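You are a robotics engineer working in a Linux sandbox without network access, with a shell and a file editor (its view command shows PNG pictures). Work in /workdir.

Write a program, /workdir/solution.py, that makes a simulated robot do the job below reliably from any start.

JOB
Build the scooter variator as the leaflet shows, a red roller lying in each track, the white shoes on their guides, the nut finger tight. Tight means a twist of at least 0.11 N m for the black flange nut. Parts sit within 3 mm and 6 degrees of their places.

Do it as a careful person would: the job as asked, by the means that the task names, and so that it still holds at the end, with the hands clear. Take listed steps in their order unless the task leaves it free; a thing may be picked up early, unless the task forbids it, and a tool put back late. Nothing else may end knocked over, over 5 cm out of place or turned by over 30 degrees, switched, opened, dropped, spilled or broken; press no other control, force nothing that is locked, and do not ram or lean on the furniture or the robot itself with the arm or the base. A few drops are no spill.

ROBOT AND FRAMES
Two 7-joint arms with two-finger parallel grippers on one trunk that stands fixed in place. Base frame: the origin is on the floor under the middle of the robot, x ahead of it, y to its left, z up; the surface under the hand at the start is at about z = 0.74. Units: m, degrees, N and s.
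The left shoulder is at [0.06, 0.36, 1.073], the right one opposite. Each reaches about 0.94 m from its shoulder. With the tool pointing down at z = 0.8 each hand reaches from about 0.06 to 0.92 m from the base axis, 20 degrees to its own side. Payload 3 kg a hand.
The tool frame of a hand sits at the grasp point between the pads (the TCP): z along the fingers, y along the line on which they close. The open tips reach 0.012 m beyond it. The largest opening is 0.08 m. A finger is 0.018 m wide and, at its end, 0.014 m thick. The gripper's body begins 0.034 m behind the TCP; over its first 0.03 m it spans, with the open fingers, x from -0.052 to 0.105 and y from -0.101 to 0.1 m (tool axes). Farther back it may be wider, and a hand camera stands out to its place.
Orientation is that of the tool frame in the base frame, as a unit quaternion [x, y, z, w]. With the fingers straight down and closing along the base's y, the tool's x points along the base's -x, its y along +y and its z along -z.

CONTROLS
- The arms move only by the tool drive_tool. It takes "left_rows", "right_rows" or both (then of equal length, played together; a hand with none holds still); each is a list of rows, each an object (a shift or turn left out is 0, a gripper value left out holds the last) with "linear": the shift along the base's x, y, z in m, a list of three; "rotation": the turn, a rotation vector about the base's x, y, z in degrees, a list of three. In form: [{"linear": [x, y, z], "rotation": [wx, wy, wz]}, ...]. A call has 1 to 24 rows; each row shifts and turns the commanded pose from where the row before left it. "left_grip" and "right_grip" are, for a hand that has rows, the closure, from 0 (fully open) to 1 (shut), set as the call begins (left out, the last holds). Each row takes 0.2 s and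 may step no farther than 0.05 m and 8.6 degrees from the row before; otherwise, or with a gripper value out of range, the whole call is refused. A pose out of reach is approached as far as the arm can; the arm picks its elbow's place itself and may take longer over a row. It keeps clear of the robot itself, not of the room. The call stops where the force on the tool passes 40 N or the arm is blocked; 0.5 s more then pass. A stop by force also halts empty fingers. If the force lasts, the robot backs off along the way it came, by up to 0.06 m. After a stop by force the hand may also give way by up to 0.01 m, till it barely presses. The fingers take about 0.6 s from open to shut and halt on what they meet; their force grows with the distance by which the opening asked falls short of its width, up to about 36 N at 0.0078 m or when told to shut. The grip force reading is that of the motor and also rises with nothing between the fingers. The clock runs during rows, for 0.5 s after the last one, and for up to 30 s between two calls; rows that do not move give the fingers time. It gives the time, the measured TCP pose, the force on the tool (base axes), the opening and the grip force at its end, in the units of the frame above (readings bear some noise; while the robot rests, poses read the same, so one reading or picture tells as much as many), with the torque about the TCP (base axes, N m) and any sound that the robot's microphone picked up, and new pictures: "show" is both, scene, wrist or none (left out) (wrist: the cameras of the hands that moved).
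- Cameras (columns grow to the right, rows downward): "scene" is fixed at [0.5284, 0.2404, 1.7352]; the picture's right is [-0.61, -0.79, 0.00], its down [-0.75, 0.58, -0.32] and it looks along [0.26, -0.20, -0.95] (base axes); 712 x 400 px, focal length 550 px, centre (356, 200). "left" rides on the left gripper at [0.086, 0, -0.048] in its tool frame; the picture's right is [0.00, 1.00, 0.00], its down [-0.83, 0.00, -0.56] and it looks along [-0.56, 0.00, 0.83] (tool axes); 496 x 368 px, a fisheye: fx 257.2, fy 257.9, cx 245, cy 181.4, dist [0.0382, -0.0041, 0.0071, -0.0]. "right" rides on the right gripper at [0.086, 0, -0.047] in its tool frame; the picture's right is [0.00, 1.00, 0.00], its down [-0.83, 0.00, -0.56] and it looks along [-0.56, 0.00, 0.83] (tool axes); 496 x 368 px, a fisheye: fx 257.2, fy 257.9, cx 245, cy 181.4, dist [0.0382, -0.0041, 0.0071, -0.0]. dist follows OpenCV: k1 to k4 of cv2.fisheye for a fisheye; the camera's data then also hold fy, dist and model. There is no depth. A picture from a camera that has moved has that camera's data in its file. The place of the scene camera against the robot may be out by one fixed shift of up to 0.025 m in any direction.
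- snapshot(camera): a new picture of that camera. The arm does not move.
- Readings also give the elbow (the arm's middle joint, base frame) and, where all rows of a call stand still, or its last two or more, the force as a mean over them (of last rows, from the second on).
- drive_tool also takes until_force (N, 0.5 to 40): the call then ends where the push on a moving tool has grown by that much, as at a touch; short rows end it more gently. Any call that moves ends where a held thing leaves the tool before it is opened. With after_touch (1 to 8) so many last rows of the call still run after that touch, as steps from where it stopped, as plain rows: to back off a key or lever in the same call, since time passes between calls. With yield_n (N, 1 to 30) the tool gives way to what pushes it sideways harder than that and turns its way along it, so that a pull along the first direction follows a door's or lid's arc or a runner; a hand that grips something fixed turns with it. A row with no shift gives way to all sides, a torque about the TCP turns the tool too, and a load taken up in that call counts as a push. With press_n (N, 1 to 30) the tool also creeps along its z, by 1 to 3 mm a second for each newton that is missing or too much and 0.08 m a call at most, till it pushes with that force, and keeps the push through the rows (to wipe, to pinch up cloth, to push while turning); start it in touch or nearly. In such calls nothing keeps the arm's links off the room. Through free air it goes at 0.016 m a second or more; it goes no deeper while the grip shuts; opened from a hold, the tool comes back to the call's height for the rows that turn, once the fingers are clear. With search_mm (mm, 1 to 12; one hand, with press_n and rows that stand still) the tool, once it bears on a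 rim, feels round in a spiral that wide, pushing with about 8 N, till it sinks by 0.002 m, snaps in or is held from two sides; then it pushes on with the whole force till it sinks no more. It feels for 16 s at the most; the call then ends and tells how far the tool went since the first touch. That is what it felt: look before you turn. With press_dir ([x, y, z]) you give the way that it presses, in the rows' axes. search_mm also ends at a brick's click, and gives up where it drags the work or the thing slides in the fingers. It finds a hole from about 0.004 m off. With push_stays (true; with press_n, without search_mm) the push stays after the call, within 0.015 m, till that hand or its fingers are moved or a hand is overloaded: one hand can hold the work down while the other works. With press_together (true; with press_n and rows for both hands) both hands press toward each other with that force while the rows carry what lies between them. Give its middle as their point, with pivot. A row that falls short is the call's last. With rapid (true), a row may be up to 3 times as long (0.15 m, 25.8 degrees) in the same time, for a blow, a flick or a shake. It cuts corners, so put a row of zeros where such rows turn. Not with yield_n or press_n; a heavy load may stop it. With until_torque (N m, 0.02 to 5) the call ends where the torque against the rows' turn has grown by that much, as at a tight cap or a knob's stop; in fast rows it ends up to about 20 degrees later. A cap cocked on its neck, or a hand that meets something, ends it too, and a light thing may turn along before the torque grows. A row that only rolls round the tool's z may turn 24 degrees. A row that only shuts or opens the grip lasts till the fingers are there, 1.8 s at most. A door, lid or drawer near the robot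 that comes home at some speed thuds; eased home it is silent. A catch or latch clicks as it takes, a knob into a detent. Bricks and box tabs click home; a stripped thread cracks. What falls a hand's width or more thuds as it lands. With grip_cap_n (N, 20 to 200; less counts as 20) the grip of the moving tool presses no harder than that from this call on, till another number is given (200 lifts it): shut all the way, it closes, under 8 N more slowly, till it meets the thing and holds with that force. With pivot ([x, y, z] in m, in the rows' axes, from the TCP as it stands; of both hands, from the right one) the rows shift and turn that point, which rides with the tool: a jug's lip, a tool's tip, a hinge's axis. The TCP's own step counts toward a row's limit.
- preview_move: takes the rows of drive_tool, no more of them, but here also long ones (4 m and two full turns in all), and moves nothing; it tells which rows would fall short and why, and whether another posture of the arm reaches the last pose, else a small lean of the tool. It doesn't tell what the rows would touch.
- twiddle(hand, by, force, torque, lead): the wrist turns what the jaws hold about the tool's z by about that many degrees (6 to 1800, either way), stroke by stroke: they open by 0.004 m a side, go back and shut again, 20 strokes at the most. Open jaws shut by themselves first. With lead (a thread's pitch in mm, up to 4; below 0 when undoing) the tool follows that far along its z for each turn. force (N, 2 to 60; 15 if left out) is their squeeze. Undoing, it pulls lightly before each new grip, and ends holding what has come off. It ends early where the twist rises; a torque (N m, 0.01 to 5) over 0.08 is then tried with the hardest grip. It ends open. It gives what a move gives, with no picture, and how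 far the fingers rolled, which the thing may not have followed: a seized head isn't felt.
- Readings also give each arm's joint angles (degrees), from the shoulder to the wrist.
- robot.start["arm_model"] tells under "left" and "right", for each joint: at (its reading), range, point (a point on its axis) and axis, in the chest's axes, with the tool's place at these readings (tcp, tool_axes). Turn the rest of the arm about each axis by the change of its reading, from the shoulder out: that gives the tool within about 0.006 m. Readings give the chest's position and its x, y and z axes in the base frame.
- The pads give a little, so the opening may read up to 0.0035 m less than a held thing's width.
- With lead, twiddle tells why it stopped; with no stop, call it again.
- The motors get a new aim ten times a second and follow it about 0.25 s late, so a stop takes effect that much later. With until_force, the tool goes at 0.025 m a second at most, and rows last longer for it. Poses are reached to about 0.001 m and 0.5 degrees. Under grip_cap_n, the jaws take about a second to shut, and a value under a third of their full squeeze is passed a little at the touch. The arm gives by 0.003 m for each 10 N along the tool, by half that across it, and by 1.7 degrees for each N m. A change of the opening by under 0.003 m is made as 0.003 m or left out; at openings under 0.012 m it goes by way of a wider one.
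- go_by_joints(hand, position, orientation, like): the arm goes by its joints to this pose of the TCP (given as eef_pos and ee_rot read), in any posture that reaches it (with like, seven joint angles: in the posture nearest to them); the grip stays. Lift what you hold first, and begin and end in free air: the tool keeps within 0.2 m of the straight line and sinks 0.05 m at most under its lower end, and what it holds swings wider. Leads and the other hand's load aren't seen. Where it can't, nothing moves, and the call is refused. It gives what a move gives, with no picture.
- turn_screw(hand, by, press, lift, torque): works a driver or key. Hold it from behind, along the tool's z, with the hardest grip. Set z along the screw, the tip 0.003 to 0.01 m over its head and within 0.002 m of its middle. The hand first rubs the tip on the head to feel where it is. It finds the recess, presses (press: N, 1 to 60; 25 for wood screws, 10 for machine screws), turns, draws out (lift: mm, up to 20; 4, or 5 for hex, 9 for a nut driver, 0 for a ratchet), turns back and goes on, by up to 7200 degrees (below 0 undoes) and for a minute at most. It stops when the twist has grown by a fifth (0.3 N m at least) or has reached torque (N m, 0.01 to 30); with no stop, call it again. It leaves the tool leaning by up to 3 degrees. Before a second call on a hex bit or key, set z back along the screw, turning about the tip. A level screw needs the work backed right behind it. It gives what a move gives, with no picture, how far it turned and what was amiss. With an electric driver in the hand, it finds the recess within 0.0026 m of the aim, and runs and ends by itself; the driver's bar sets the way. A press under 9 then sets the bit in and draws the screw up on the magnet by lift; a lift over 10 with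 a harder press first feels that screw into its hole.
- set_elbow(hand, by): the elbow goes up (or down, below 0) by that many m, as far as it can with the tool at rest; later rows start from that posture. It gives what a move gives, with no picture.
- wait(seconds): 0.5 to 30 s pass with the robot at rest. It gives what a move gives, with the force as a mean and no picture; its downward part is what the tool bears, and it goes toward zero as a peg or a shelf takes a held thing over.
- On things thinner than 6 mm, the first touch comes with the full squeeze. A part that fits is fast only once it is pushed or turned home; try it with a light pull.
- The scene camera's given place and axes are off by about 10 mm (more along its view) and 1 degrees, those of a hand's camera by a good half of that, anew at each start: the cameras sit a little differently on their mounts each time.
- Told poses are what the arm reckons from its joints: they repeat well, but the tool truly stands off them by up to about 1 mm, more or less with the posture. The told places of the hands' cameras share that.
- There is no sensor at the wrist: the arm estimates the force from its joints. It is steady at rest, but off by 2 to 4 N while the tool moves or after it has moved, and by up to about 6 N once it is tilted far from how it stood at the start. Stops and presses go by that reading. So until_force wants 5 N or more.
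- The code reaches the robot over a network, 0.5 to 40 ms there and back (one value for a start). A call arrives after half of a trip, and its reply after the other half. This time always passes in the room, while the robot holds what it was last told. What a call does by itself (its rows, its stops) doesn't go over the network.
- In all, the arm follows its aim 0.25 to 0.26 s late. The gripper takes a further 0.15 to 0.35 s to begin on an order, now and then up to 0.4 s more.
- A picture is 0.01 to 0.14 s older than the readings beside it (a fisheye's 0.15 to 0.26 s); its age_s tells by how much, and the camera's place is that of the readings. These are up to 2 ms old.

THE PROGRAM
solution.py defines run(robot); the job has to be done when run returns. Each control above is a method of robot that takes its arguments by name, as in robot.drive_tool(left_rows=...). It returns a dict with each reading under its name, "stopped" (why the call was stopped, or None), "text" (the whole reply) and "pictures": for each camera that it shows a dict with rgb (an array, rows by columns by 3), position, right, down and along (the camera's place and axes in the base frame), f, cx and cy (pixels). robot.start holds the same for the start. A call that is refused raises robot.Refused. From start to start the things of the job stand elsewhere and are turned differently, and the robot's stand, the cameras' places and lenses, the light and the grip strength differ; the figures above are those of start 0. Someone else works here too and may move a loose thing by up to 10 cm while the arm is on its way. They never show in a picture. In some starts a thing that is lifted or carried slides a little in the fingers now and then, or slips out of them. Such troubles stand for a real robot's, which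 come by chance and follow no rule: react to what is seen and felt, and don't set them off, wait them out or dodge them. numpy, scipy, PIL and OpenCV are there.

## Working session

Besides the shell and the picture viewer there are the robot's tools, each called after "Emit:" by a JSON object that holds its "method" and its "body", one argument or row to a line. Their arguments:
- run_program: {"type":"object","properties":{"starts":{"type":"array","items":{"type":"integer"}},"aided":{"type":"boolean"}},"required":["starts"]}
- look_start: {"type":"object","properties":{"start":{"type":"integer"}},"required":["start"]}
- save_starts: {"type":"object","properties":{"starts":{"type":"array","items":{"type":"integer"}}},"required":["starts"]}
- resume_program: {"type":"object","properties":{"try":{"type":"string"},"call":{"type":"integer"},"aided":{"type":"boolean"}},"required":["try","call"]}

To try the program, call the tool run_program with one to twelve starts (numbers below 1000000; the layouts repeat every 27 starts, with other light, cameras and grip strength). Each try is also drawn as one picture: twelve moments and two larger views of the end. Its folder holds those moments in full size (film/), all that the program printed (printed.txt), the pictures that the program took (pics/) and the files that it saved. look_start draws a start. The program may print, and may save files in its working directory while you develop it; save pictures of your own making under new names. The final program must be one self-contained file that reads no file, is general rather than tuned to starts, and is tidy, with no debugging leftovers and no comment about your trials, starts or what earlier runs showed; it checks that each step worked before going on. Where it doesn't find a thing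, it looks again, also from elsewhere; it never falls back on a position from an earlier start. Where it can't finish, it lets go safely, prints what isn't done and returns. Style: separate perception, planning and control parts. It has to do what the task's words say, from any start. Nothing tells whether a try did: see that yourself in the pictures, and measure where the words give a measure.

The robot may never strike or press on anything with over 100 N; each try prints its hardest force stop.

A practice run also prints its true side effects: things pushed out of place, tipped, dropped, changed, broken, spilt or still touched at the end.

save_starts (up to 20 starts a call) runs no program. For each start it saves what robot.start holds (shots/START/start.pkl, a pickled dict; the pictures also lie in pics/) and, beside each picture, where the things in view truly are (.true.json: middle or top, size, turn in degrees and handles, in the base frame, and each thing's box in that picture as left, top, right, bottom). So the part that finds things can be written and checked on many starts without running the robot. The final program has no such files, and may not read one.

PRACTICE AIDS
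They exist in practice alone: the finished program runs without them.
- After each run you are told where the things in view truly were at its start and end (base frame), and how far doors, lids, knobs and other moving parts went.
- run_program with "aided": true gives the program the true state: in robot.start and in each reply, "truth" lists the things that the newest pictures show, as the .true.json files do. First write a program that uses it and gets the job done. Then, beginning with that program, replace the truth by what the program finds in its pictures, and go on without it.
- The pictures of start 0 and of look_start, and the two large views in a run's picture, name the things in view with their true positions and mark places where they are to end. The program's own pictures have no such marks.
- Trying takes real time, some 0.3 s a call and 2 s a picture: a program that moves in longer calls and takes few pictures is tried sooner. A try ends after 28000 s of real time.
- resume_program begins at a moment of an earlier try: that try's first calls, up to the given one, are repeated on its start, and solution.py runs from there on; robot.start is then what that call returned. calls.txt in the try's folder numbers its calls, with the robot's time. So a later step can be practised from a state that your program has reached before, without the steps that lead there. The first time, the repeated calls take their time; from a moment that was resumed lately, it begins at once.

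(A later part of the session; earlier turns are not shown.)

```bash
cd /workdir; cat src/f_control.py; cat src/z_debug.py; cat t56.py; cp -r src src_v10
```

```text
# ======================================================================================
# Control: one hand
# ======================================================================================


class Setback(Exception):
    """A step didn't work this time."""


class Hand:
    """Moves one arm, works its fingers and takes its camera's pictures.

    While it holds a part, grasp is the way it took it and held the part's pose in the tool frame."""

    SPAN = 80.0
    STILL = {"linear": [0, 0, 0]}
    ELBOW_UP = [0, 0, 0, 120, 0, 60, 0]

    def __init__(self, robot, side):
        self.robot, self.side, self.reply = robot, side, robot.start
        self.reach = Reach(side, 1000 * np.array(robot.start["chest position"]))
        self.mount = self.wood = None
        self.grasp = self.held = self.held_width = None

    def _read(self, name):
        return np.array(self.reply[f"{self.side}_{name}"], float)

    @property
    def pose(self):
        return pose(1000 * self._read("eef_pos"), Rotation.from_quat(self._read("ee_rot")).as_matrix())

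    @property
    def opening(self):
        return 1000 * float(self._read("gripper_width"))

    @property
    def is_wound(self):
        """Whether the upper arm has rolled so far that it may run into its stop."""
        return abs(self._read("joint angles")[2]) > (145 if self.grasp else 110)

    def _call(self, control, **arguments):
        try:
            self.reply = control(**arguments)
        except self.robot.Refused as refusal:
            raise Setback(f"the robot refused a move ({refusal})") from refusal
        return self.reply["stopped"] or ""

    def drive(self, rows, opening=None, **options):
        """One call of the drive; returns why it stopped short, if it did."""
        if opening is not None:
            options[f"{self.side}_grip"] = float(np.clip(1 - opening / self.SPAN, 0, 1))
        stopped = self._call(self.robot.drive_tool, **{f"{self.side}_rows": rows}, **options)
        if self.grasp and (self.opening < self.held_width - 3 or "left the tool" in stopped):
            name, self.grasp = self.grasp.kind.name, None
            raise Setback(f"the {name} slipped out of the fingers")
        return stopped

    def rows(self, frames, stride):
        rows, here = [], self.pose
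        for frame in frames:
            if np.linalg.norm(frame - here) > 1e-6:
                for there in self.reach.way(here, frame, stride):
                    rows.append({"linear": ((there[:3, 3] - here[:3, 3]) / 1000).tolist(),
                                 "rotation": turn_vector(there[:3, :3] @ here[:3, :3].T).tolist()})
                    here = there
        return rows + [self.STILL]

    def move(self, *frames, opening=None):
        """Goes through free air by way of these poses; gently, with a part in hand."""
        for left in (frames, frames[-1:], frames[-1:]):
            rows = self.rows(left, 20 if self.grasp else 40)
            for first in range(0, len(rows), 24):
                if self.drive(rows[first:first + 24], opening):
                    raise Setback(f"the {self.side} hand was stopped on its way")
            short = np.linalg.norm(self.pose[:3, 3] - frames[-1][:3, 3])
            if short < 4:
                return
        if short > 8:
            raise Setback(f"the {self.side} hand fell short of its aim")

    def unwind(self, frame):
        """Goes to a pose by the joints, into the posture with the elbow up."""
        self._call(self.robot.go_by_joints, hand=self.side, position=(frame[:3, 3] / 1000).tolist(),
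                   orientation=Rotation.from_matrix(frame[:3, :3]).as_quat().tolist(), like=self.ELBOW_UP)

    def rise(self, height):
        self.move(shifted(self.pose, height * UP))

    def withdraw(self, distance):
        """Draws the fingers back along their length or, where the arm is too short for that, upward."""
        frame = backed(self.pose, distance)
        self.move(frame if self.reach.stretch(frame) < Reach.LIMIT else shifted(self.pose, distance * UP))

    def hold_at(self, frame, within=0.6):
        """Goes to a pose nearby and trims what the arm is off by."""
        for _ in range(2):
            if np.linalg.norm(self.pose[:3, 3] - frame[:3, 3]) < within and np.linalg.norm(
                    turn_vector(self.pose[:3, :3] @ frame[:3, :3].T)) < 0.6:
                break
            self.move(frame)

    def feel(self, frame, force=8, stride=5):
        """Goes slowly to a pose; returns whether it got there without a touch."""
        stride = max(stride, np.linalg.norm(frame[:3, 3] - self.pose[:3, 3]) / 20)
        rows = self.rows([frame], stride)
        return not any(self.drive(rows[first:first + 24], until_force=force) for first in range(0, len(rows), 24))

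    def search(self, width, force=10):
        """Presses the held part down, feeling round for the way in."""
        self.drive([self.STILL] * 2, press_n=force, search_mm=width, press_dir=[0, 0, -1])

    def set_opening(self, opening):
        self.grasp = None
        self.drive([self.STILL] * 3, opening)

    def grip(self, grasp, held, slack):
        """Shuts the fingers on a part; returns how much wider it is than meant, which has to be within slack."""
        self.drive([self.STILL] * 4, 0)
        excess = self.opening + 0.9 - grasp.width
        if abs(excess) > slack:
            raise Setback(f"the fingers missed the {grasp.kind.name}")
        self.grasp, self.held, self.held_width = grasp, held, min(self.opening, grasp.width)
        return excess

    def look(self):
        self.drive([self.STILL], show="wrist")
        return Shot(self.reply["pictures"][self.side], self.pose, self.opening, self.mount, self.wood)

    def turn_by(self, angle):
        self.drive([{"rotation": [0, 0, angle / 3]}] * 3 + [self.STILL] * 2)

    def twiddle(self, torque, lead):
        """Runs what is between the fingers down its thread until it turns that hard, and lets it go."""
        self.grasp = None
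        for _ in range(4):
            stopped = self._call(self.robot.twiddle, hand=self.side, by=1800, force=20, torque=torque, lead=lead)
            if "torque asked" in stopped or "too hard" in stopped:
                break

    def wrench(self, by, squeeze):
        """Grips the flats between the fingers and turns them clockwise; returns whether they stood
        so fast that they pried the fingers apart."""
        self.drive([self.STILL] * 7, 0, grip_cap_n=squeeze)
        shut = self.opening
        for _ in range(by // 15):
            self.drive([{"rotation": [0, 0, -2.5]}] * 6 + [self.STILL] * 2)
            if self.opening > shut + 0.7:
                break
        pried = self.opening - shut
        self.drive([self.STILL] * 3, shut + 12, grip_cap_n=200)
        return pried > 0.7


# ---------------- practice wrapper (not part of the final program) ----------------
import pickle as _pk, os as _os, time as _time, traceback as _tb, sys as _sys
np.set_printoptions(precision=2, suppress=True, linewidth=200)
_DROP = []; _RNG = []; _CFG = {}
_LOG = open('log.txt', 'w'); _N = [0, 0]
def _log(*a): print(*a, file=_LOG, flush=True)
def _f(v): return ' '.join('%.1f' % a for a in np.ravel(v))
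def _rel(a, b):
    return _f(a[:3, 3] - b[:3, 3]) + ' / ' + _f(turn_vector(a[:3, :3] @ b[:3, :3].T))
class _Robot:
    def __init__(s, robot): s._r = robot; s.start = robot.start; s.Refused = robot.Refused
    def __getattr__(s, name):
        def call(**k):
            if name == 'drive_tool' and _DROP and _DROP[0]:
                _DROP.clear(); key = [a for a in k if a.endswith('rows')][0]; side = key[:-5]; rows = k[key]
                n = int(_RNG[0].integers(int(_CFG.get('late', 0) * (len(rows) - 3)), max(1, len(rows) - 2))); _log('*** DROP at row', n, 'of', len(rows))
                if n: call(**{key: rows[:n]})
                call(**{key: rows[n:n + 3], side + '_grip': 0.4})
                r = dict(call(**{key: [Hand.STILL] * 2, side + '_grip': 0.55})); r['stopped'] = 'left the tool'; return r
            r = getattr(s._r, name)(**k); _N[0] += 1
            side = k.get('hand') or ('left' if 'left_rows' in k else 'right')
            opts = {a: b for a, b in k.items() if not a.endswith('rows') and a not in ('hand', 'press_dir')}
            if side + '_eef_pos' in r:
                _log('  #%d' % _N[0], side[0], name if name != 'drive_tool' else len(k[side + '_rows']), *['%s=%s' % (a[-9:], round(b, 2) if isinstance(b, float) else b) for a, b in opts.items()],
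                     '|', _f(np.array(r[side + '_eef_pos']) * 1e3), 'F', _f(r[side + '_force']), 'w%.1f' % (r[side + '_gripper_width'] * 1e3), (r['stopped'] or '')[:90], 'j3=%d' % r[side + '_joint angles'][2] if abs(r[side + '_joint angles'][2]) > 70 else '',
                     *[l for l in r['text'].split('\n') if l.split(':')[0] not in r and 'joints allow a turn' not in l and l[:90] != (r['stopped'] or '')[:90] and not l.startswith('picture')][:3])
            s.last = r
            return r
        return call
def _wrap(owner, name, before=None, after=None):
    old = getattr(owner, name) if not isinstance(owner, dict) else owner[name]
    def new(*a, **k):
        if before: before(*a, **k)
        r = old(*a, **k)
        if after: after(r, *a, **k)
        return r
    if isinstance(owner, dict): owner[name] = new
    else: setattr(owner, name, new)
_KN = {k.name: k for k in KINDS}
def _parts(job): return [(p.kind.name, p.pose, p.rest, p.score, p.stray) for p in job.bench.parts]
_TN = {'pulley sleeve': SLEEVE, 'ramp plate': PLATE, 'red roller weight': ROLLER, 'white guide shoe': SHOE, 'black flange nut': NUT}
def _truth(hand, kind, near):
    ts = [t for t in (hand.reply.get('truth') or []) if _TN.get(t['name']) is kind]
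    if not ts: return ''
    t = min(ts, key=lambda t: np.linalg.norm(np.array(t['centre']) * 1e3 - near))
    return 'true ' + _f(np.array(t['centre']) * 1e3 - near) + ' yaw %d' % t['yaw']
def _seats(job): return [(s.kind.name, s.yaw) for s in job.bench.seated] if job.bench else []
def _save_shot(shot, hand):
    _N[1] = shot.n = _N[0]; job = _JOB[0]
    _pk.dump(dict(pic=hand.reply['pictures'][hand.side], hand=shot.hand, opening=shot.opening, mount=hand.mount, wood=hand.wood, truth=hand.reply.get('truth'),
                  kind=hand.grasp and hand.grasp.kind.name, held=hand.held, fixture=job.bench and job.bench.fixture, base=job.bench and job.bench.base, parts=job.bench and _parts(job),
                  seated=_seats(job), racks=job.bench and job.bench.racks, upset=job.bench and [k.name for k in job.bench.upset]), open('s%03d.pkl' % _N[0], 'wb'))
def _checkpoint(job, seat, tag='fit'):
    _log('===', tag, seat.kind.name, seat.yaw, 'call', _N[0], 'clock', job.robot.__dict__.get('last', {}).get('clock'))
    _pk.dump(dict(hands=[(None, h.mount, h.wood) for h in (job.fitter, job.helper)], fixture=job.bench.fixture, base=job.bench.base, seen=job.bench.seen, wood=job.bench.wood,
                  racks=job.bench.racks, upset=[k.name for k in job.bench.upset], parts=_parts(job), seated=_seats(job), n=_N[0], busy=job.busy.side, tag=tag, steps=len(STEPS) - STEPS.index(job.steps[0]), letdowns=job.planner.letdowns, posts=job.posts, reference=[s.n for s in job.reference], refs=[s.__dict__ | {'blockers': None, '_red': None, '_field': None} for s in job.reference] if tag == 'recover' or seat in [s[0] for s in STEPS] else None), open('cp%03d.pkl' % _N[0], 'wb'))
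def _known(job): _log('known:', *['%s%s(%s)%.2f' % (p.kind.name[:3], p.rest or '', ','.join('%.0f' % v for v in p.middle), p.score) for p in job.bench.parts if len(job.bench.upset) == 0 or p.kind.tint in [k.tint for k in job.steps[0][0:1] for k in [k.kind]]])
_wrap(Hand, 'look', after=_save_shot)
_wrap(Job, 'fetch', before=_checkpoint)
_wrap(Job, 'recover', before=lambda job, seats: _checkpoint(job, seats[0], 'recover'))
_wrap(Job, 'survey', after=lambda r, job: _known(job))
_wrap(Job, 'pick', before=lambda job, hand, part, g, slack: _log('pick', hand.side, part.kind.name, part.rest, _f(part.middle), 'w%d yaw %.0f tilt %d cant %d skew %d off %d stretch %.0f' % (g.width, hand.reach.yaw(g.pose), g.tilt, g.cant, g.skew, g.offset, hand.reach.stretch(g.pose))))
_wrap(Job, 'push', before=lambda job, hand, p, a, b: _log('push', hand.side, p.kind.name, p.rest, _f(p.middle), 'by', _f(b[:3, 3] - a[:3, 3]), 'axis', a[:3, 2]))
_wrap(Job, 'put_down', before=lambda job, hand, f, p: _log('put', hand.side, p.kind.name, p.rest, _f(p.middle)))
_wrap(Job, 'fixture_in', after=lambda r, job, shot: _log(' fixture', _rel(r @ pose((0, 0, 50)), job.bench.fixture @ pose((0, 0, 50))), '%.2f' % (shot.match(job.bench.shape, r)[0] or 0)))
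_wrap(Hand, 'turn_by', before=lambda hand, a: _log(' turn by %.2f from %.2f' % (a, bearing(hand.pose[:3, 0]))), after=lambda r, hand, a: _log(' to %.2f' % bearing(hand.pose[:3, 0])))
_wrap(Seat, 'twist', after=lambda r, seat, f: seat.kind is PLATE and _log(' twist %.2f' % r))
_wrap(Job, 'evidence', after=lambda r, job, seat, shots: _log(' evidence', seat.kind.name, seat.yaw, len(shots), '%.2f' % r))
def _maybe_drop(job, hand, goal, opening=None):
    left = _CFG.get('drops', {})
    if hand.grasp and left.get(hand.grasp.kind.name[:3], 0) > 0 and _RNG[0].random() < _CFG.get('p', 0.6):
        left[hand.grasp.kind.name[:3]] -= 1; job.make_way_for(hand); _DROP.append(True)
_wrap(Job, 'travel', before=_maybe_drop)
_wrap(globals(), 'in_hand', after=lambda r, shot, kind, e, lifted: _log(' in hand' if lifted else ' gripped', _rel(r[0] @ pose(kind.middle), e @ pose(kind.middle)), '%.2f' % r[1], _truth(_JOB[0].busy, kind, apply(shot.hand @ r[0], kind.middle))))
_wrap(Bench, 'identify', after=lambda p, bench, shots, *a: len(shots) > 1 and _log(' seen', *((p.kind.name, p.rest, _f(p.middle), '%.2f' % p.score, _truth(_JOB[0].busy, p.kind, p.middle)) if p else ('nothing',))))
_wrap(Job, 'inspect', after=lambda r, job, place, d: (_log('inspect', _f(place), d), _known(job)))
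_wrap(Bench, 'compare', after=lambda r, bench, *a: (_log('compared'), _known(_JOB[0])))
_print = print
def print(*a, **k):
    if not k: _log('!!!', *a); a = ('#%d' % _N[0],) + a
    _print(*a, **k)
_JOB = [None]
def run(robot):
    robot = _Robot(robot); cfg = _CFG; cfg.update(eval(open('/workdir/cfg.txt').read()))
    _RNG.append(np.random.default_rng(cfg.get('seed', 0) + int(abs(robot.start['left_eef_pos'][0]) * 1e5)))
    cp = None
    if robot.start.get('clock', 0) > 0.5:
        cp = _pk.load(open('/workdir/' + cfg['cp'], 'rb')); _N[0] = cp['n']
        import glob as _g
        for f in sorted(_g.glob('/workdir/' + _os.path.dirname(cfg['cp']) + '/cp*.pkl'))[::-1]:
            if cp['refs'] is None and int(f[-7:-4]) < cp['n']: cp['refs'] = _pk.load(open(f, 'rb'))['refs']
    job = _JOB[0] = Job(robot)
    if cp:
        for h, v in zip((job.fitter, job.helper), cp['hands']): _, h.mount, h.wood = v
        job.bench = Bench(cp['fixture'], cp['base']); job.bench.seen, job.bench.wood = cp['seen'], cp['wood']
        job.bench.racks = cp['racks']; job.bench.upset = {_KN[k] for k in cp.get('upset', [])}
        job.bench.parts = [Part(_KN[n], *r) for n, *r in cp['parts']]
        job.planner = Planner(job.bench, job.fitter.reach, job.helper.reach); job.planner.letdowns = [l if isinstance(l, tuple) else (l[:3, 3], l) for l in cp['letdowns']]
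        job.bench.seated = [s for seats in STEPS for s in seats if (s.kind.name, s.yaw) in cp['seated']]
        job.busy = job.fitter if cp['busy'] == 'left' else job.helper
        job.steps = job.steps[-cp['steps']:]; job.posts = cp['posts']; job.reference = [Shot.__new__(Shot) for _ in cp['refs']]
        for s, d in zip(job.reference, cp['refs']): s.__dict__.update(d)
        job.prepare = (lambda: job.recover(job.steps[0])) if cp['tag'] == 'recover' else (lambda: None)
    if 'upto' in cfg: job.steps = [s for s in job.steps if STEPS.index(s) < cfg['upto']]
    if 'attempts' in cfg: Job.ATTEMPTS = cfg['attempts']
    if 'hook' in cfg:
        exec(open('/workdir/' + cfg['hook']).read(), globals())
        try: hook(job)
        except SystemExit: return
    t0 = _time.time()
    try: job.run()
    except Exception: _log(_tb.format_exc()); _print(_tb.format_exc()[-200:])
    _log('end; real time %.0f' % (_time.time() - t0), 'clock', robot.last.get('clock'))
from dev import *
import sys
for a in sys.argv[1:]:
    run,cp=a.split(':'); b,P=bench_of(f'{run}/cp{int(cp):03d}.pkl')
    for p in b.parts:
        if not (p.stray or b.is_on_fixture(p.middle,20)): continue
        t0=time.time(); m=P.next_move([p],STEPS[KINDS.index(p.kind)][-1]); g=getattr(m,'grasp',None)
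        print(a,p.kind.name,p.middle,'axis',p.pose[:3,2],'%.0fs'%(time.time()-t0),type(m).__name__,m and m.reach.side,g and (g.width,g.tilt,g.offset,g.cant,g.skew,round(lowest_tip(g.pose)-p.middle[2],1),g.pose[:3,1]))
```

```bash
cd /workdir; cat dev.py; cat t55.py; sed -n 1,228p src/b_models.py
```

```text
import glob,pickle,json,time
exec(''.join(open(f).read() for f in sorted(glob.glob('/workdir/src/[a-g]_*.py'))))
np.set_printoptions(precision=2,suppress=True,linewidth=170)
def load(f,mount=None):
    d=pickle.load(open(f,'rb')); s=Shot(d['pic'],pose(d['p']*1000,d['R']),d['w']*1000,mount); s.truth=d.get('truth'); s.name=f; return s
def overlay(shot,items,size=400,pad=10,g=0.7):
    tr=[shot.trace(sh,invert(shot.camera)@fr)[1] for sh,fr in items]; uv=np.vstack(tr)
    if not len(uv): return np.zeros((size,size,3),np.uint8)
    c=(uv.min(0)+uv.max(0))/2; half=(uv.max(0)-uv.min(0)).max()/2+pad; k=size/2/half
    M=np.array([[-k,0,size/2+k*c[0]],[0,-k,size/2+k*c[1]]])
    im=cv2.warpAffine(np.ascontiguousarray(shot.rgb[:,:,::-1]),M,(size,size),flags=cv2.INTER_CUBIC); im=(255*(im/255.)**g).astype(np.uint8)
    for t,col in zip(tr,itertools.cycle([(0,255,0),(255,0,255),(0,255,255),(255,255,0)])):
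        for p in t: cv2.circle(im,tuple(int(round(a)) for a in M@[*p,1]),1,col,-1)
    return im
def sheet(ims,cols,f='/workdir/tmp/a.png'):
    ims=list(ims)
    while len(ims)%cols: ims.append(ims[0]*0)
    cv2.imwrite(f,np.vstack([np.hstack(ims[i:i+cols]) for i in range(0,len(ims),cols)]))
KN={k.name:k for k in KINDS}; FIX=fixture_shape(0)
def shot(run,n):
    f=glob.glob(f'/workdir/runs/{run:03d}_*/s{n:03d}.pkl')[0] if isinstance(run,int) else f'/workdir/runs/{run}/s{n:03d}.pkl'
    d=pickle.load(open(f,'rb')); s=Shot(d['pic'],d['hand'],d['opening'],d['mount'],d['wood']); s.d=d; s.fixture=d['fixture']; s.kind=KN.get(d['kind']); s.held=d['held']
    s.seated=[Seat(KN[a],y) for a,y in d['seated']]
    if s.fixture is not None: s.blockers+=[(FIX,s.fixture)]+[(t.kind.shape,s.fixture@t.pose) for t in s.seated]
    s.blockers+=[(RACK,f) for f in d.get('racks') or []]
    if s.kind: s.blockers.append((s.kind.shape,s.hand@s.held))
    return s
def rel(a,b): return ' '.join('%.2f'%v for v in a[:3,3]-b[:3,3])+' / '+' '.join('%.2f'%v for v in turn_vector(a[:3,:3]@b[:3,:3].T))
def bench_of(f):
    cp=pickle.load(open('/workdir/runs/'+f,'rb')); b=Bench(cp['fixture'],cp.get('base',cp['fixture'])); b.seen,b.wood=cp['seen'],cp['wood']; b.racks=cp['racks']; b.upset={KN[k] for k in cp['upset']}; b.seated=[Seat(KN[a],y) for a,y in cp['seated']]
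    b.parts=[Part(KN[n],*r) for n,*r in cp['parts']]
    ch=np.array([0,0,1073.]); return b,Planner(b,Reach('left',ch),Reach('right',ch))
def hmap(b,without=None,f='/workdir/tmp/a.png'):
    h=np.maximum(*b.heights(without)); im=np.zeros(h.shape+(3,),np.uint8); im[b.seen]=(60,60,60); im[b.wood]=(60,110,150)
    im[h>0]=np.c_[np.clip(100+2*h[h>0],0,255),np.clip(h[h>0],0,255),0*h[h>0]]
    cv2.imwrite(f,cv2.resize(im[::-1,::-1],None,fx=1.5,fy=1.5,interpolation=cv2.INTER_NEAREST))
from dev import *
import sys
# t55.py run n... : close crops of the pulley
ims=[]
for n in sys.argv[2:]:
    s=shot(sys.argv[1],int(n)); c=s.pixels(apply(s.fixture,(0,0,50))); r=62*s.sharpness(apply(s.fixture,(0,0,50))); k=165/r
    im=cv2.warpAffine(np.ascontiguousarray(s.rgb[:,:,::-1]),np.array([[-k,0,165+k*c[0]],[0,-k,165+k*c[1]]]),(330,330),flags=cv2.INTER_CUBIC)
    cv2.putText(im,n,(4,14),0,0.5,(0,255,255)); ims.append(im)
sheet(ims,4)

# ======================================================================================
# Models of the fixture, the parts and the fingers
# ======================================================================================

TRACKS = (30, 90, 150, 210, 270, 330)
GUIDES = (0, 120, 240)
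BASE_HALF, BASE_TOP, RACK_TOP = 69.9, 10.0, 8.0
WALL_TOP, RIM_TOP, PLATE_TOP, GUIDE_TOP, SHAFT_TOP = 41.7, 48.9, 57.0, 65.8, 82.0
FINGER_TIP = 12.0


def base_shape():
    shape = Shape()
    corners = [(BASE_HALF * a, BASE_HALF * b) for a, b in ((1, 1), (-1, 1), (-1, -1), (1, -1))]
    shape.loop(corners, BASE_TOP, 16)
    shape.loop(corners, 0.5, 16)
    shape.box((-BASE_HALF, -BASE_HALF, 0), (BASE_HALF, BASE_HALF, BASE_TOP))
    shape.tube(47.55, 51.45, 20, RIM_TOP)
    shape.tube(0, 52, 15, 25)
    shape.arc(51.45, RIM_TOP, 70)
    shape.arc(47.55, RIM_TOP, 70)
    shape.tube(0, 7.5, 20, SHAFT_TOP - 3)
    return shape


def pulley_shape():
    shape = Shape()
    shape.tube(47.55, 51.45, 20, RIM_TOP)
    shape.arc(51.45, RIM_TOP, 70)
    shape.arc(47.55, RIM_TOP, 70)
    shape.tube(12.9, 16.9, 20, 45.1)
    shape.arc(16.9, 45.1, 30)
    shape.arc(12.9, 45.1, 30)
    shape.tube(0, 7.5, 43, 62, outline=4)
    shape.tube(0, 5.9, 62, SHAFT_TOP, outline=6)
    shape.arc(5.7, SHAFT_TOP, 12)
    for yaw, side in itertools.product(TRACKS, (-1, 1)):
        for y in (8.8, 10.6):
            shape.line((18, side * y, WALL_TOP), (46, side * y, WALL_TOP), 5, yaw)
        shape.box((15, side * 8.8, 20), (46, side * 10.6, WALL_TOP), yaw)
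    for yaw in GUIDES:
        shape.box((40, -2, 20), (51, 2, GUIDE_TOP), yaw)
        for y in (-2, 2):
            shape.line((40, y, GUIDE_TOP), (51, y, GUIDE_TOP), 4, yaw)
            for x in (40, 51):
                shape.line((x, y, RIM_TOP), (x, y, GUIDE_TOP), 5, yaw)
    return shape


def fixture_shape(base_yaw):
    """Pulley and base as one, in the pulley's frame."""
    shape = pulley_shape()
    for yaw, z in itertools.product(base_yaw + np.arange(0, 360, 90), (0.5, BASE_TOP)):
        shape.line((BASE_HALF, -BASE_HALF, z), (BASE_HALF, BASE_HALF, z), 16, yaw)
    shape.box((-BASE_HALF, -BASE_HALF, 0), (BASE_HALF, BASE_HALF, BASE_TOP), base_yaw, "blue")
    for yaw in base_yaw + np.arange(0, 360, 90):
        shape.box((50, 50, 0), (66, 66, BASE_TOP + 7), yaw)
    shape.tube(0, 52, 15, 25)
    return shape


def rack_shape():
    """A wooden strip, bolted down at both ends, with ridges between which the rollers lie."""
    shape = Shape("wood")
    shape.box((-88, -14, 0), (88, 14, RACK_TOP))
    for yaw in (0, 180):
        shape.line((-88, 14, RACK_TOP), (88, 14, RACK_TOP), 30, yaw)
        shape.line((88, -14, RACK_TOP), (88, 14, RACK_TOP), 12, yaw)
        shape.box((74, -6, 0), (86, 6, RACK_TOP + 5), yaw, "grey")
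        for x in (9.5, 40.5, 59.5):
            shape.box((x - 1.5, -14, 0), (x + 1.5, 14, RACK_TOP + 3.5), yaw)
            for edge in (x - 1.5, x + 1.5):
                shape.line((edge, -14, RACK_TOP + 3.5), (edge, 14, RACK_TOP + 3.5), 4, yaw)
    return shape


def sleeve_shape():
    shape = Shape(shiny=True)
    shape.tube(7.9, 11.9, -20.6, 20.6, outline=6)
    for z in (-20.6, 20.6):
        shape.arc(11.9, z, 28)
        shape.arc(7.9, z, 24)
    return shape


def roller_shape():
    shape = Shape("red")
    shape.tube(0, 8.95, -6.85, 6.85, outline=7)
    for z in (-6.85, 6.85):
        shape.arc(8.95, z, 24)
        shape.arc(5.5, z, 8)
    return shape


def plate_shape():
    shape = Shape("gold")
    for yaw in GUIDES:
        for z in (0, 3):
            shape.arc(46, z, 22, yaw + 9, yaw + 111)
            shape.line((34.1, -6.3, z), (34.1, 6.3, z), 5, yaw)
            for y in (-6.3, 6.3):
                shape.line((34.1, y, z), (45.5, y, z), 5, yaw)
        for y in (-1, 1):
            shape.box((30, 6.3 * y, 0), (44, 14 * y, 3), yaw)
        for k in range(7):
            shape.box((20, -6.3, 0), (45.5, 6.3, 3), yaw + 18 + 14 * k)
    shape.tube(7.8, 34.1, 0, 3)
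    shape.tube(7.8, 11.9, 3, 15, outline=4)
    shape.arc(11.9, 15, 20)
    shape.arc(7.8, 15, 20)
    shape.arc(11.9, 3, 20)
    return shape


def ramps_shape():
    """The faint edges of the ramps pressed into the plate, and the hub that may hide them."""
    shape = Shape("gold")
    for yaw, y in itertools.product(TRACKS, (-6.5, 6.5)):
        shape.line((21, y, 3), (42, y, 5.7), 8, yaw)
    shape.tube(0, 11.9, 3, 15)
    return shape


def shoe_shape():
    shape = Shape()
    for back, half, z, count in ((-8, 9, 17.8, 5), (-5.5, 5.7, 0, 3)):
        shape.loop([(8, half), (back, half), (back, -half), (8, -half), (8, -2.4), (-0.6, -2.4), (-0.6, 2.4), (8, 2.4)], z, count)
    for y in (-1, 1):
        shape.box((-8, 2.4 * y, 6.7), (8, 9 * y, 17.8))
        shape.box((-5.5, 2.4 * y, 0), (8, 5.7 * y, 6.7))
        shape.line((8, 2.4 * y, 0), (8, 2.4 * y, 17.8), 6)
        shape.line((-8, 9 * y, 6.7), (8, 9 * y, 6.7), 5)
        shape.line((8, 5.7 * y, 6.7), (8, 9 * y, 6.7), 2)
        for x in (-8, 8):
            shape.line((x, 9 * y, 6.7), (x, 9 * y, 17.8), 4)
        for x in (-5.5, 8):
            shape.line((x, 5.7 * y, 0), (x, 5.7 * y, 6.7), 2)
    shape.line((-8, -9, 6.7), (-8, 9, 6.7), 5)
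    shape.box((-8, -9, 6.7), (-0.6, 9, 17.8))
    shape.box((-5.5, -5.7, 0), (-0.6, 5.7, 6.7))
    return shape


def nut_shape():
    """The corners of the hexagon lie on the x axis, so that two flats face along y."""
    shape = Shape()
    corners = [tuple(9.76 * heading(yaw)[:2]) for yaw in range(0, 360, 60)]
    shape.loop(corners, 12.9, 5)
    shape.loop(corners, 1.8, 3)
    for corner in corners:
        shape.line((*corner, 1.8), (*corner, 12.9), 3)
    for yaw in (0, 60, 120):
        shape.box((-4.88, -8.45, 1), (4.88, 8.45, 12.9), yaw)
    shape.tube(0, 11.9, 0, 1.8)
    shape.arc(6.2, 12.9, 20)
    shape.arc(11.9, 1.8, 20)
    shape.arc(11.9, 0, 24)
    shape.arc(6.2, 0, 16)
    return shape


def pad_shape(opening):
    """The edges of both finger pads that the hand's own camera sees, in the tool frame."""
    shape = Shape()
    front, back, half = 10.2, -5.35, 8.5
    for side in (-1, 1):
        def corner(x, y, z):
            return x, side * (opening / 2 + y), z
        shape.line(corner(half, 1, front), corner(half, 9.4, front), 7)
        shape.line(corner(half, 9.4, front), corner(half, 9.5, back), 10)
        shape.line(corner(half, 8, back), corner(-half, 8, back), 6)
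        shape.line(corner(-half, 1, back), corner(-half, 9, back), 6)
        shape.line(corner(half, 14.35, front), corner(half, 14.45, back), 6)
    return shape


def finger_shape(opening):
    """Boxes that enclose both fingers and the palm, in the tool frame."""
    shape = Shape("hand")
    for side in (-1, 1):
        shape.box((-21, 0, -50), (21, side * 105, -34))
        for x, inner, outer, back, front in ((9.5, -0.4, 16, -6, 12.8), (10.5, 7, 24, -16, -5), (12, 12, 31, -45, -14)):
            shape.box((-x, side * (opening / 2 + inner), back), (x, side * (opening / 2 + outer), front))
    return shape


class Kind:
    """A kind of part, of which the variator takes count pieces.

    middle is the height of its middle in its own frame, radius its largest level radius,
    period its symmetry about its own z (0: round, and alike at both ends).
    rests lists how it can lie on a level top, the usual way first: (turn vector, height of its
    origin, symmetry of the heading); basin is the lean from which it safely drops onto one of them.
    pinches lists how it can be held, the way for fitting first: (closing directions, width, height
    of the point between the pads)."""

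    def __init__(self, name, count, shape, middle, radius, period, basin, rests, pinches):
        self.name, self.count, self.shape, self.tint = name, count, shape, shape.tint
        self.middle, self.radius, self.period, self.basin = middle * UP, radius, period, basin
        self.rests = [(pose((0, 0, height), turn(vector)), symmetry) for vector, height, symmetry in rests]
        self.pinches = pinches

    def equal(self, yaw, flipped=False):
        """The nearest turn, in the part's own frame, that leaves it looking the same."""
        step = self.period or 1
        return pose(rotation=spin(step * round(yaw / step)) @ turn((180 * (flipped and not self.period), 0, 0)))

    def quarter_turns(self, rest):
        """How often a part that lies this way has to be turned over to lie the usual way."""
        return round(angle_between(self.rests[rest][0][2, :3], self.rests[0][0][2, :3]) / 90)


BASE, PULLEY, RACK, RAMPS = base_shape(), pulley_shape(), rack_shape(), ramps_shape()
RADIAL, AXIAL = [heading(yaw) for yaw in range(0, 360, 10)], [UP, -UP]
SLEEVE = Kind("sleeve", 1, sleeve_shape(), 0, 12, 0, 8,
              [((0, 0, 0), 21, 0), ((0, 90, 0), 12, 180)], [(RADIAL, 24, 0), (AXIAL, 42, 0)])
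ROLLER = Kind("roller", 6, roller_shape(), 0, 11.5, 0, 18,
              [((90, 0, 0), 9, 180), ((0, 0, 0), 7, 0)], [(AXIAL, 14, 0), (RADIAL, 18, 0)])
PLATE = Kind("ramp plate", 1, plate_shape(), 3, 46, 120, 12, [((0, 0, 0), 0, 120)], [(RADIAL, 24, 12.5)])
SHOE = Kind("shoe", 3, shoe_shape(), 10, 12, 360, 8,
            [((0, 0, 0), 0, 360), ((180, 0, 0), 17.8, 360), ((0, 90, 0), 8, 360), ((0, -90, 0), 8, 360),
             ((90, 0, 0), 9, 360), ((-90, 0, 0), 9, 360)],
            [(RADIAL[9::18], 18, 11), (RADIAL[::18], 16, 11), (AXIAL, 18, 8.9)])
NUT = Kind("nut", 1, nut_shape(), 6, 12, 60, 36,
           [((0, 0, 0), 0, 60), ((180, 0, 0), 12.9, 60), ((107.3, 0, 0), 11.9, 360)],
           [(RADIAL[3::6], 17, 11), (RADIAL, 24, 1), (AXIAL, 13, 6.5)])
KINDS = (SLEEVE, ROLLER, PLATE, SHOE, NUT)
```

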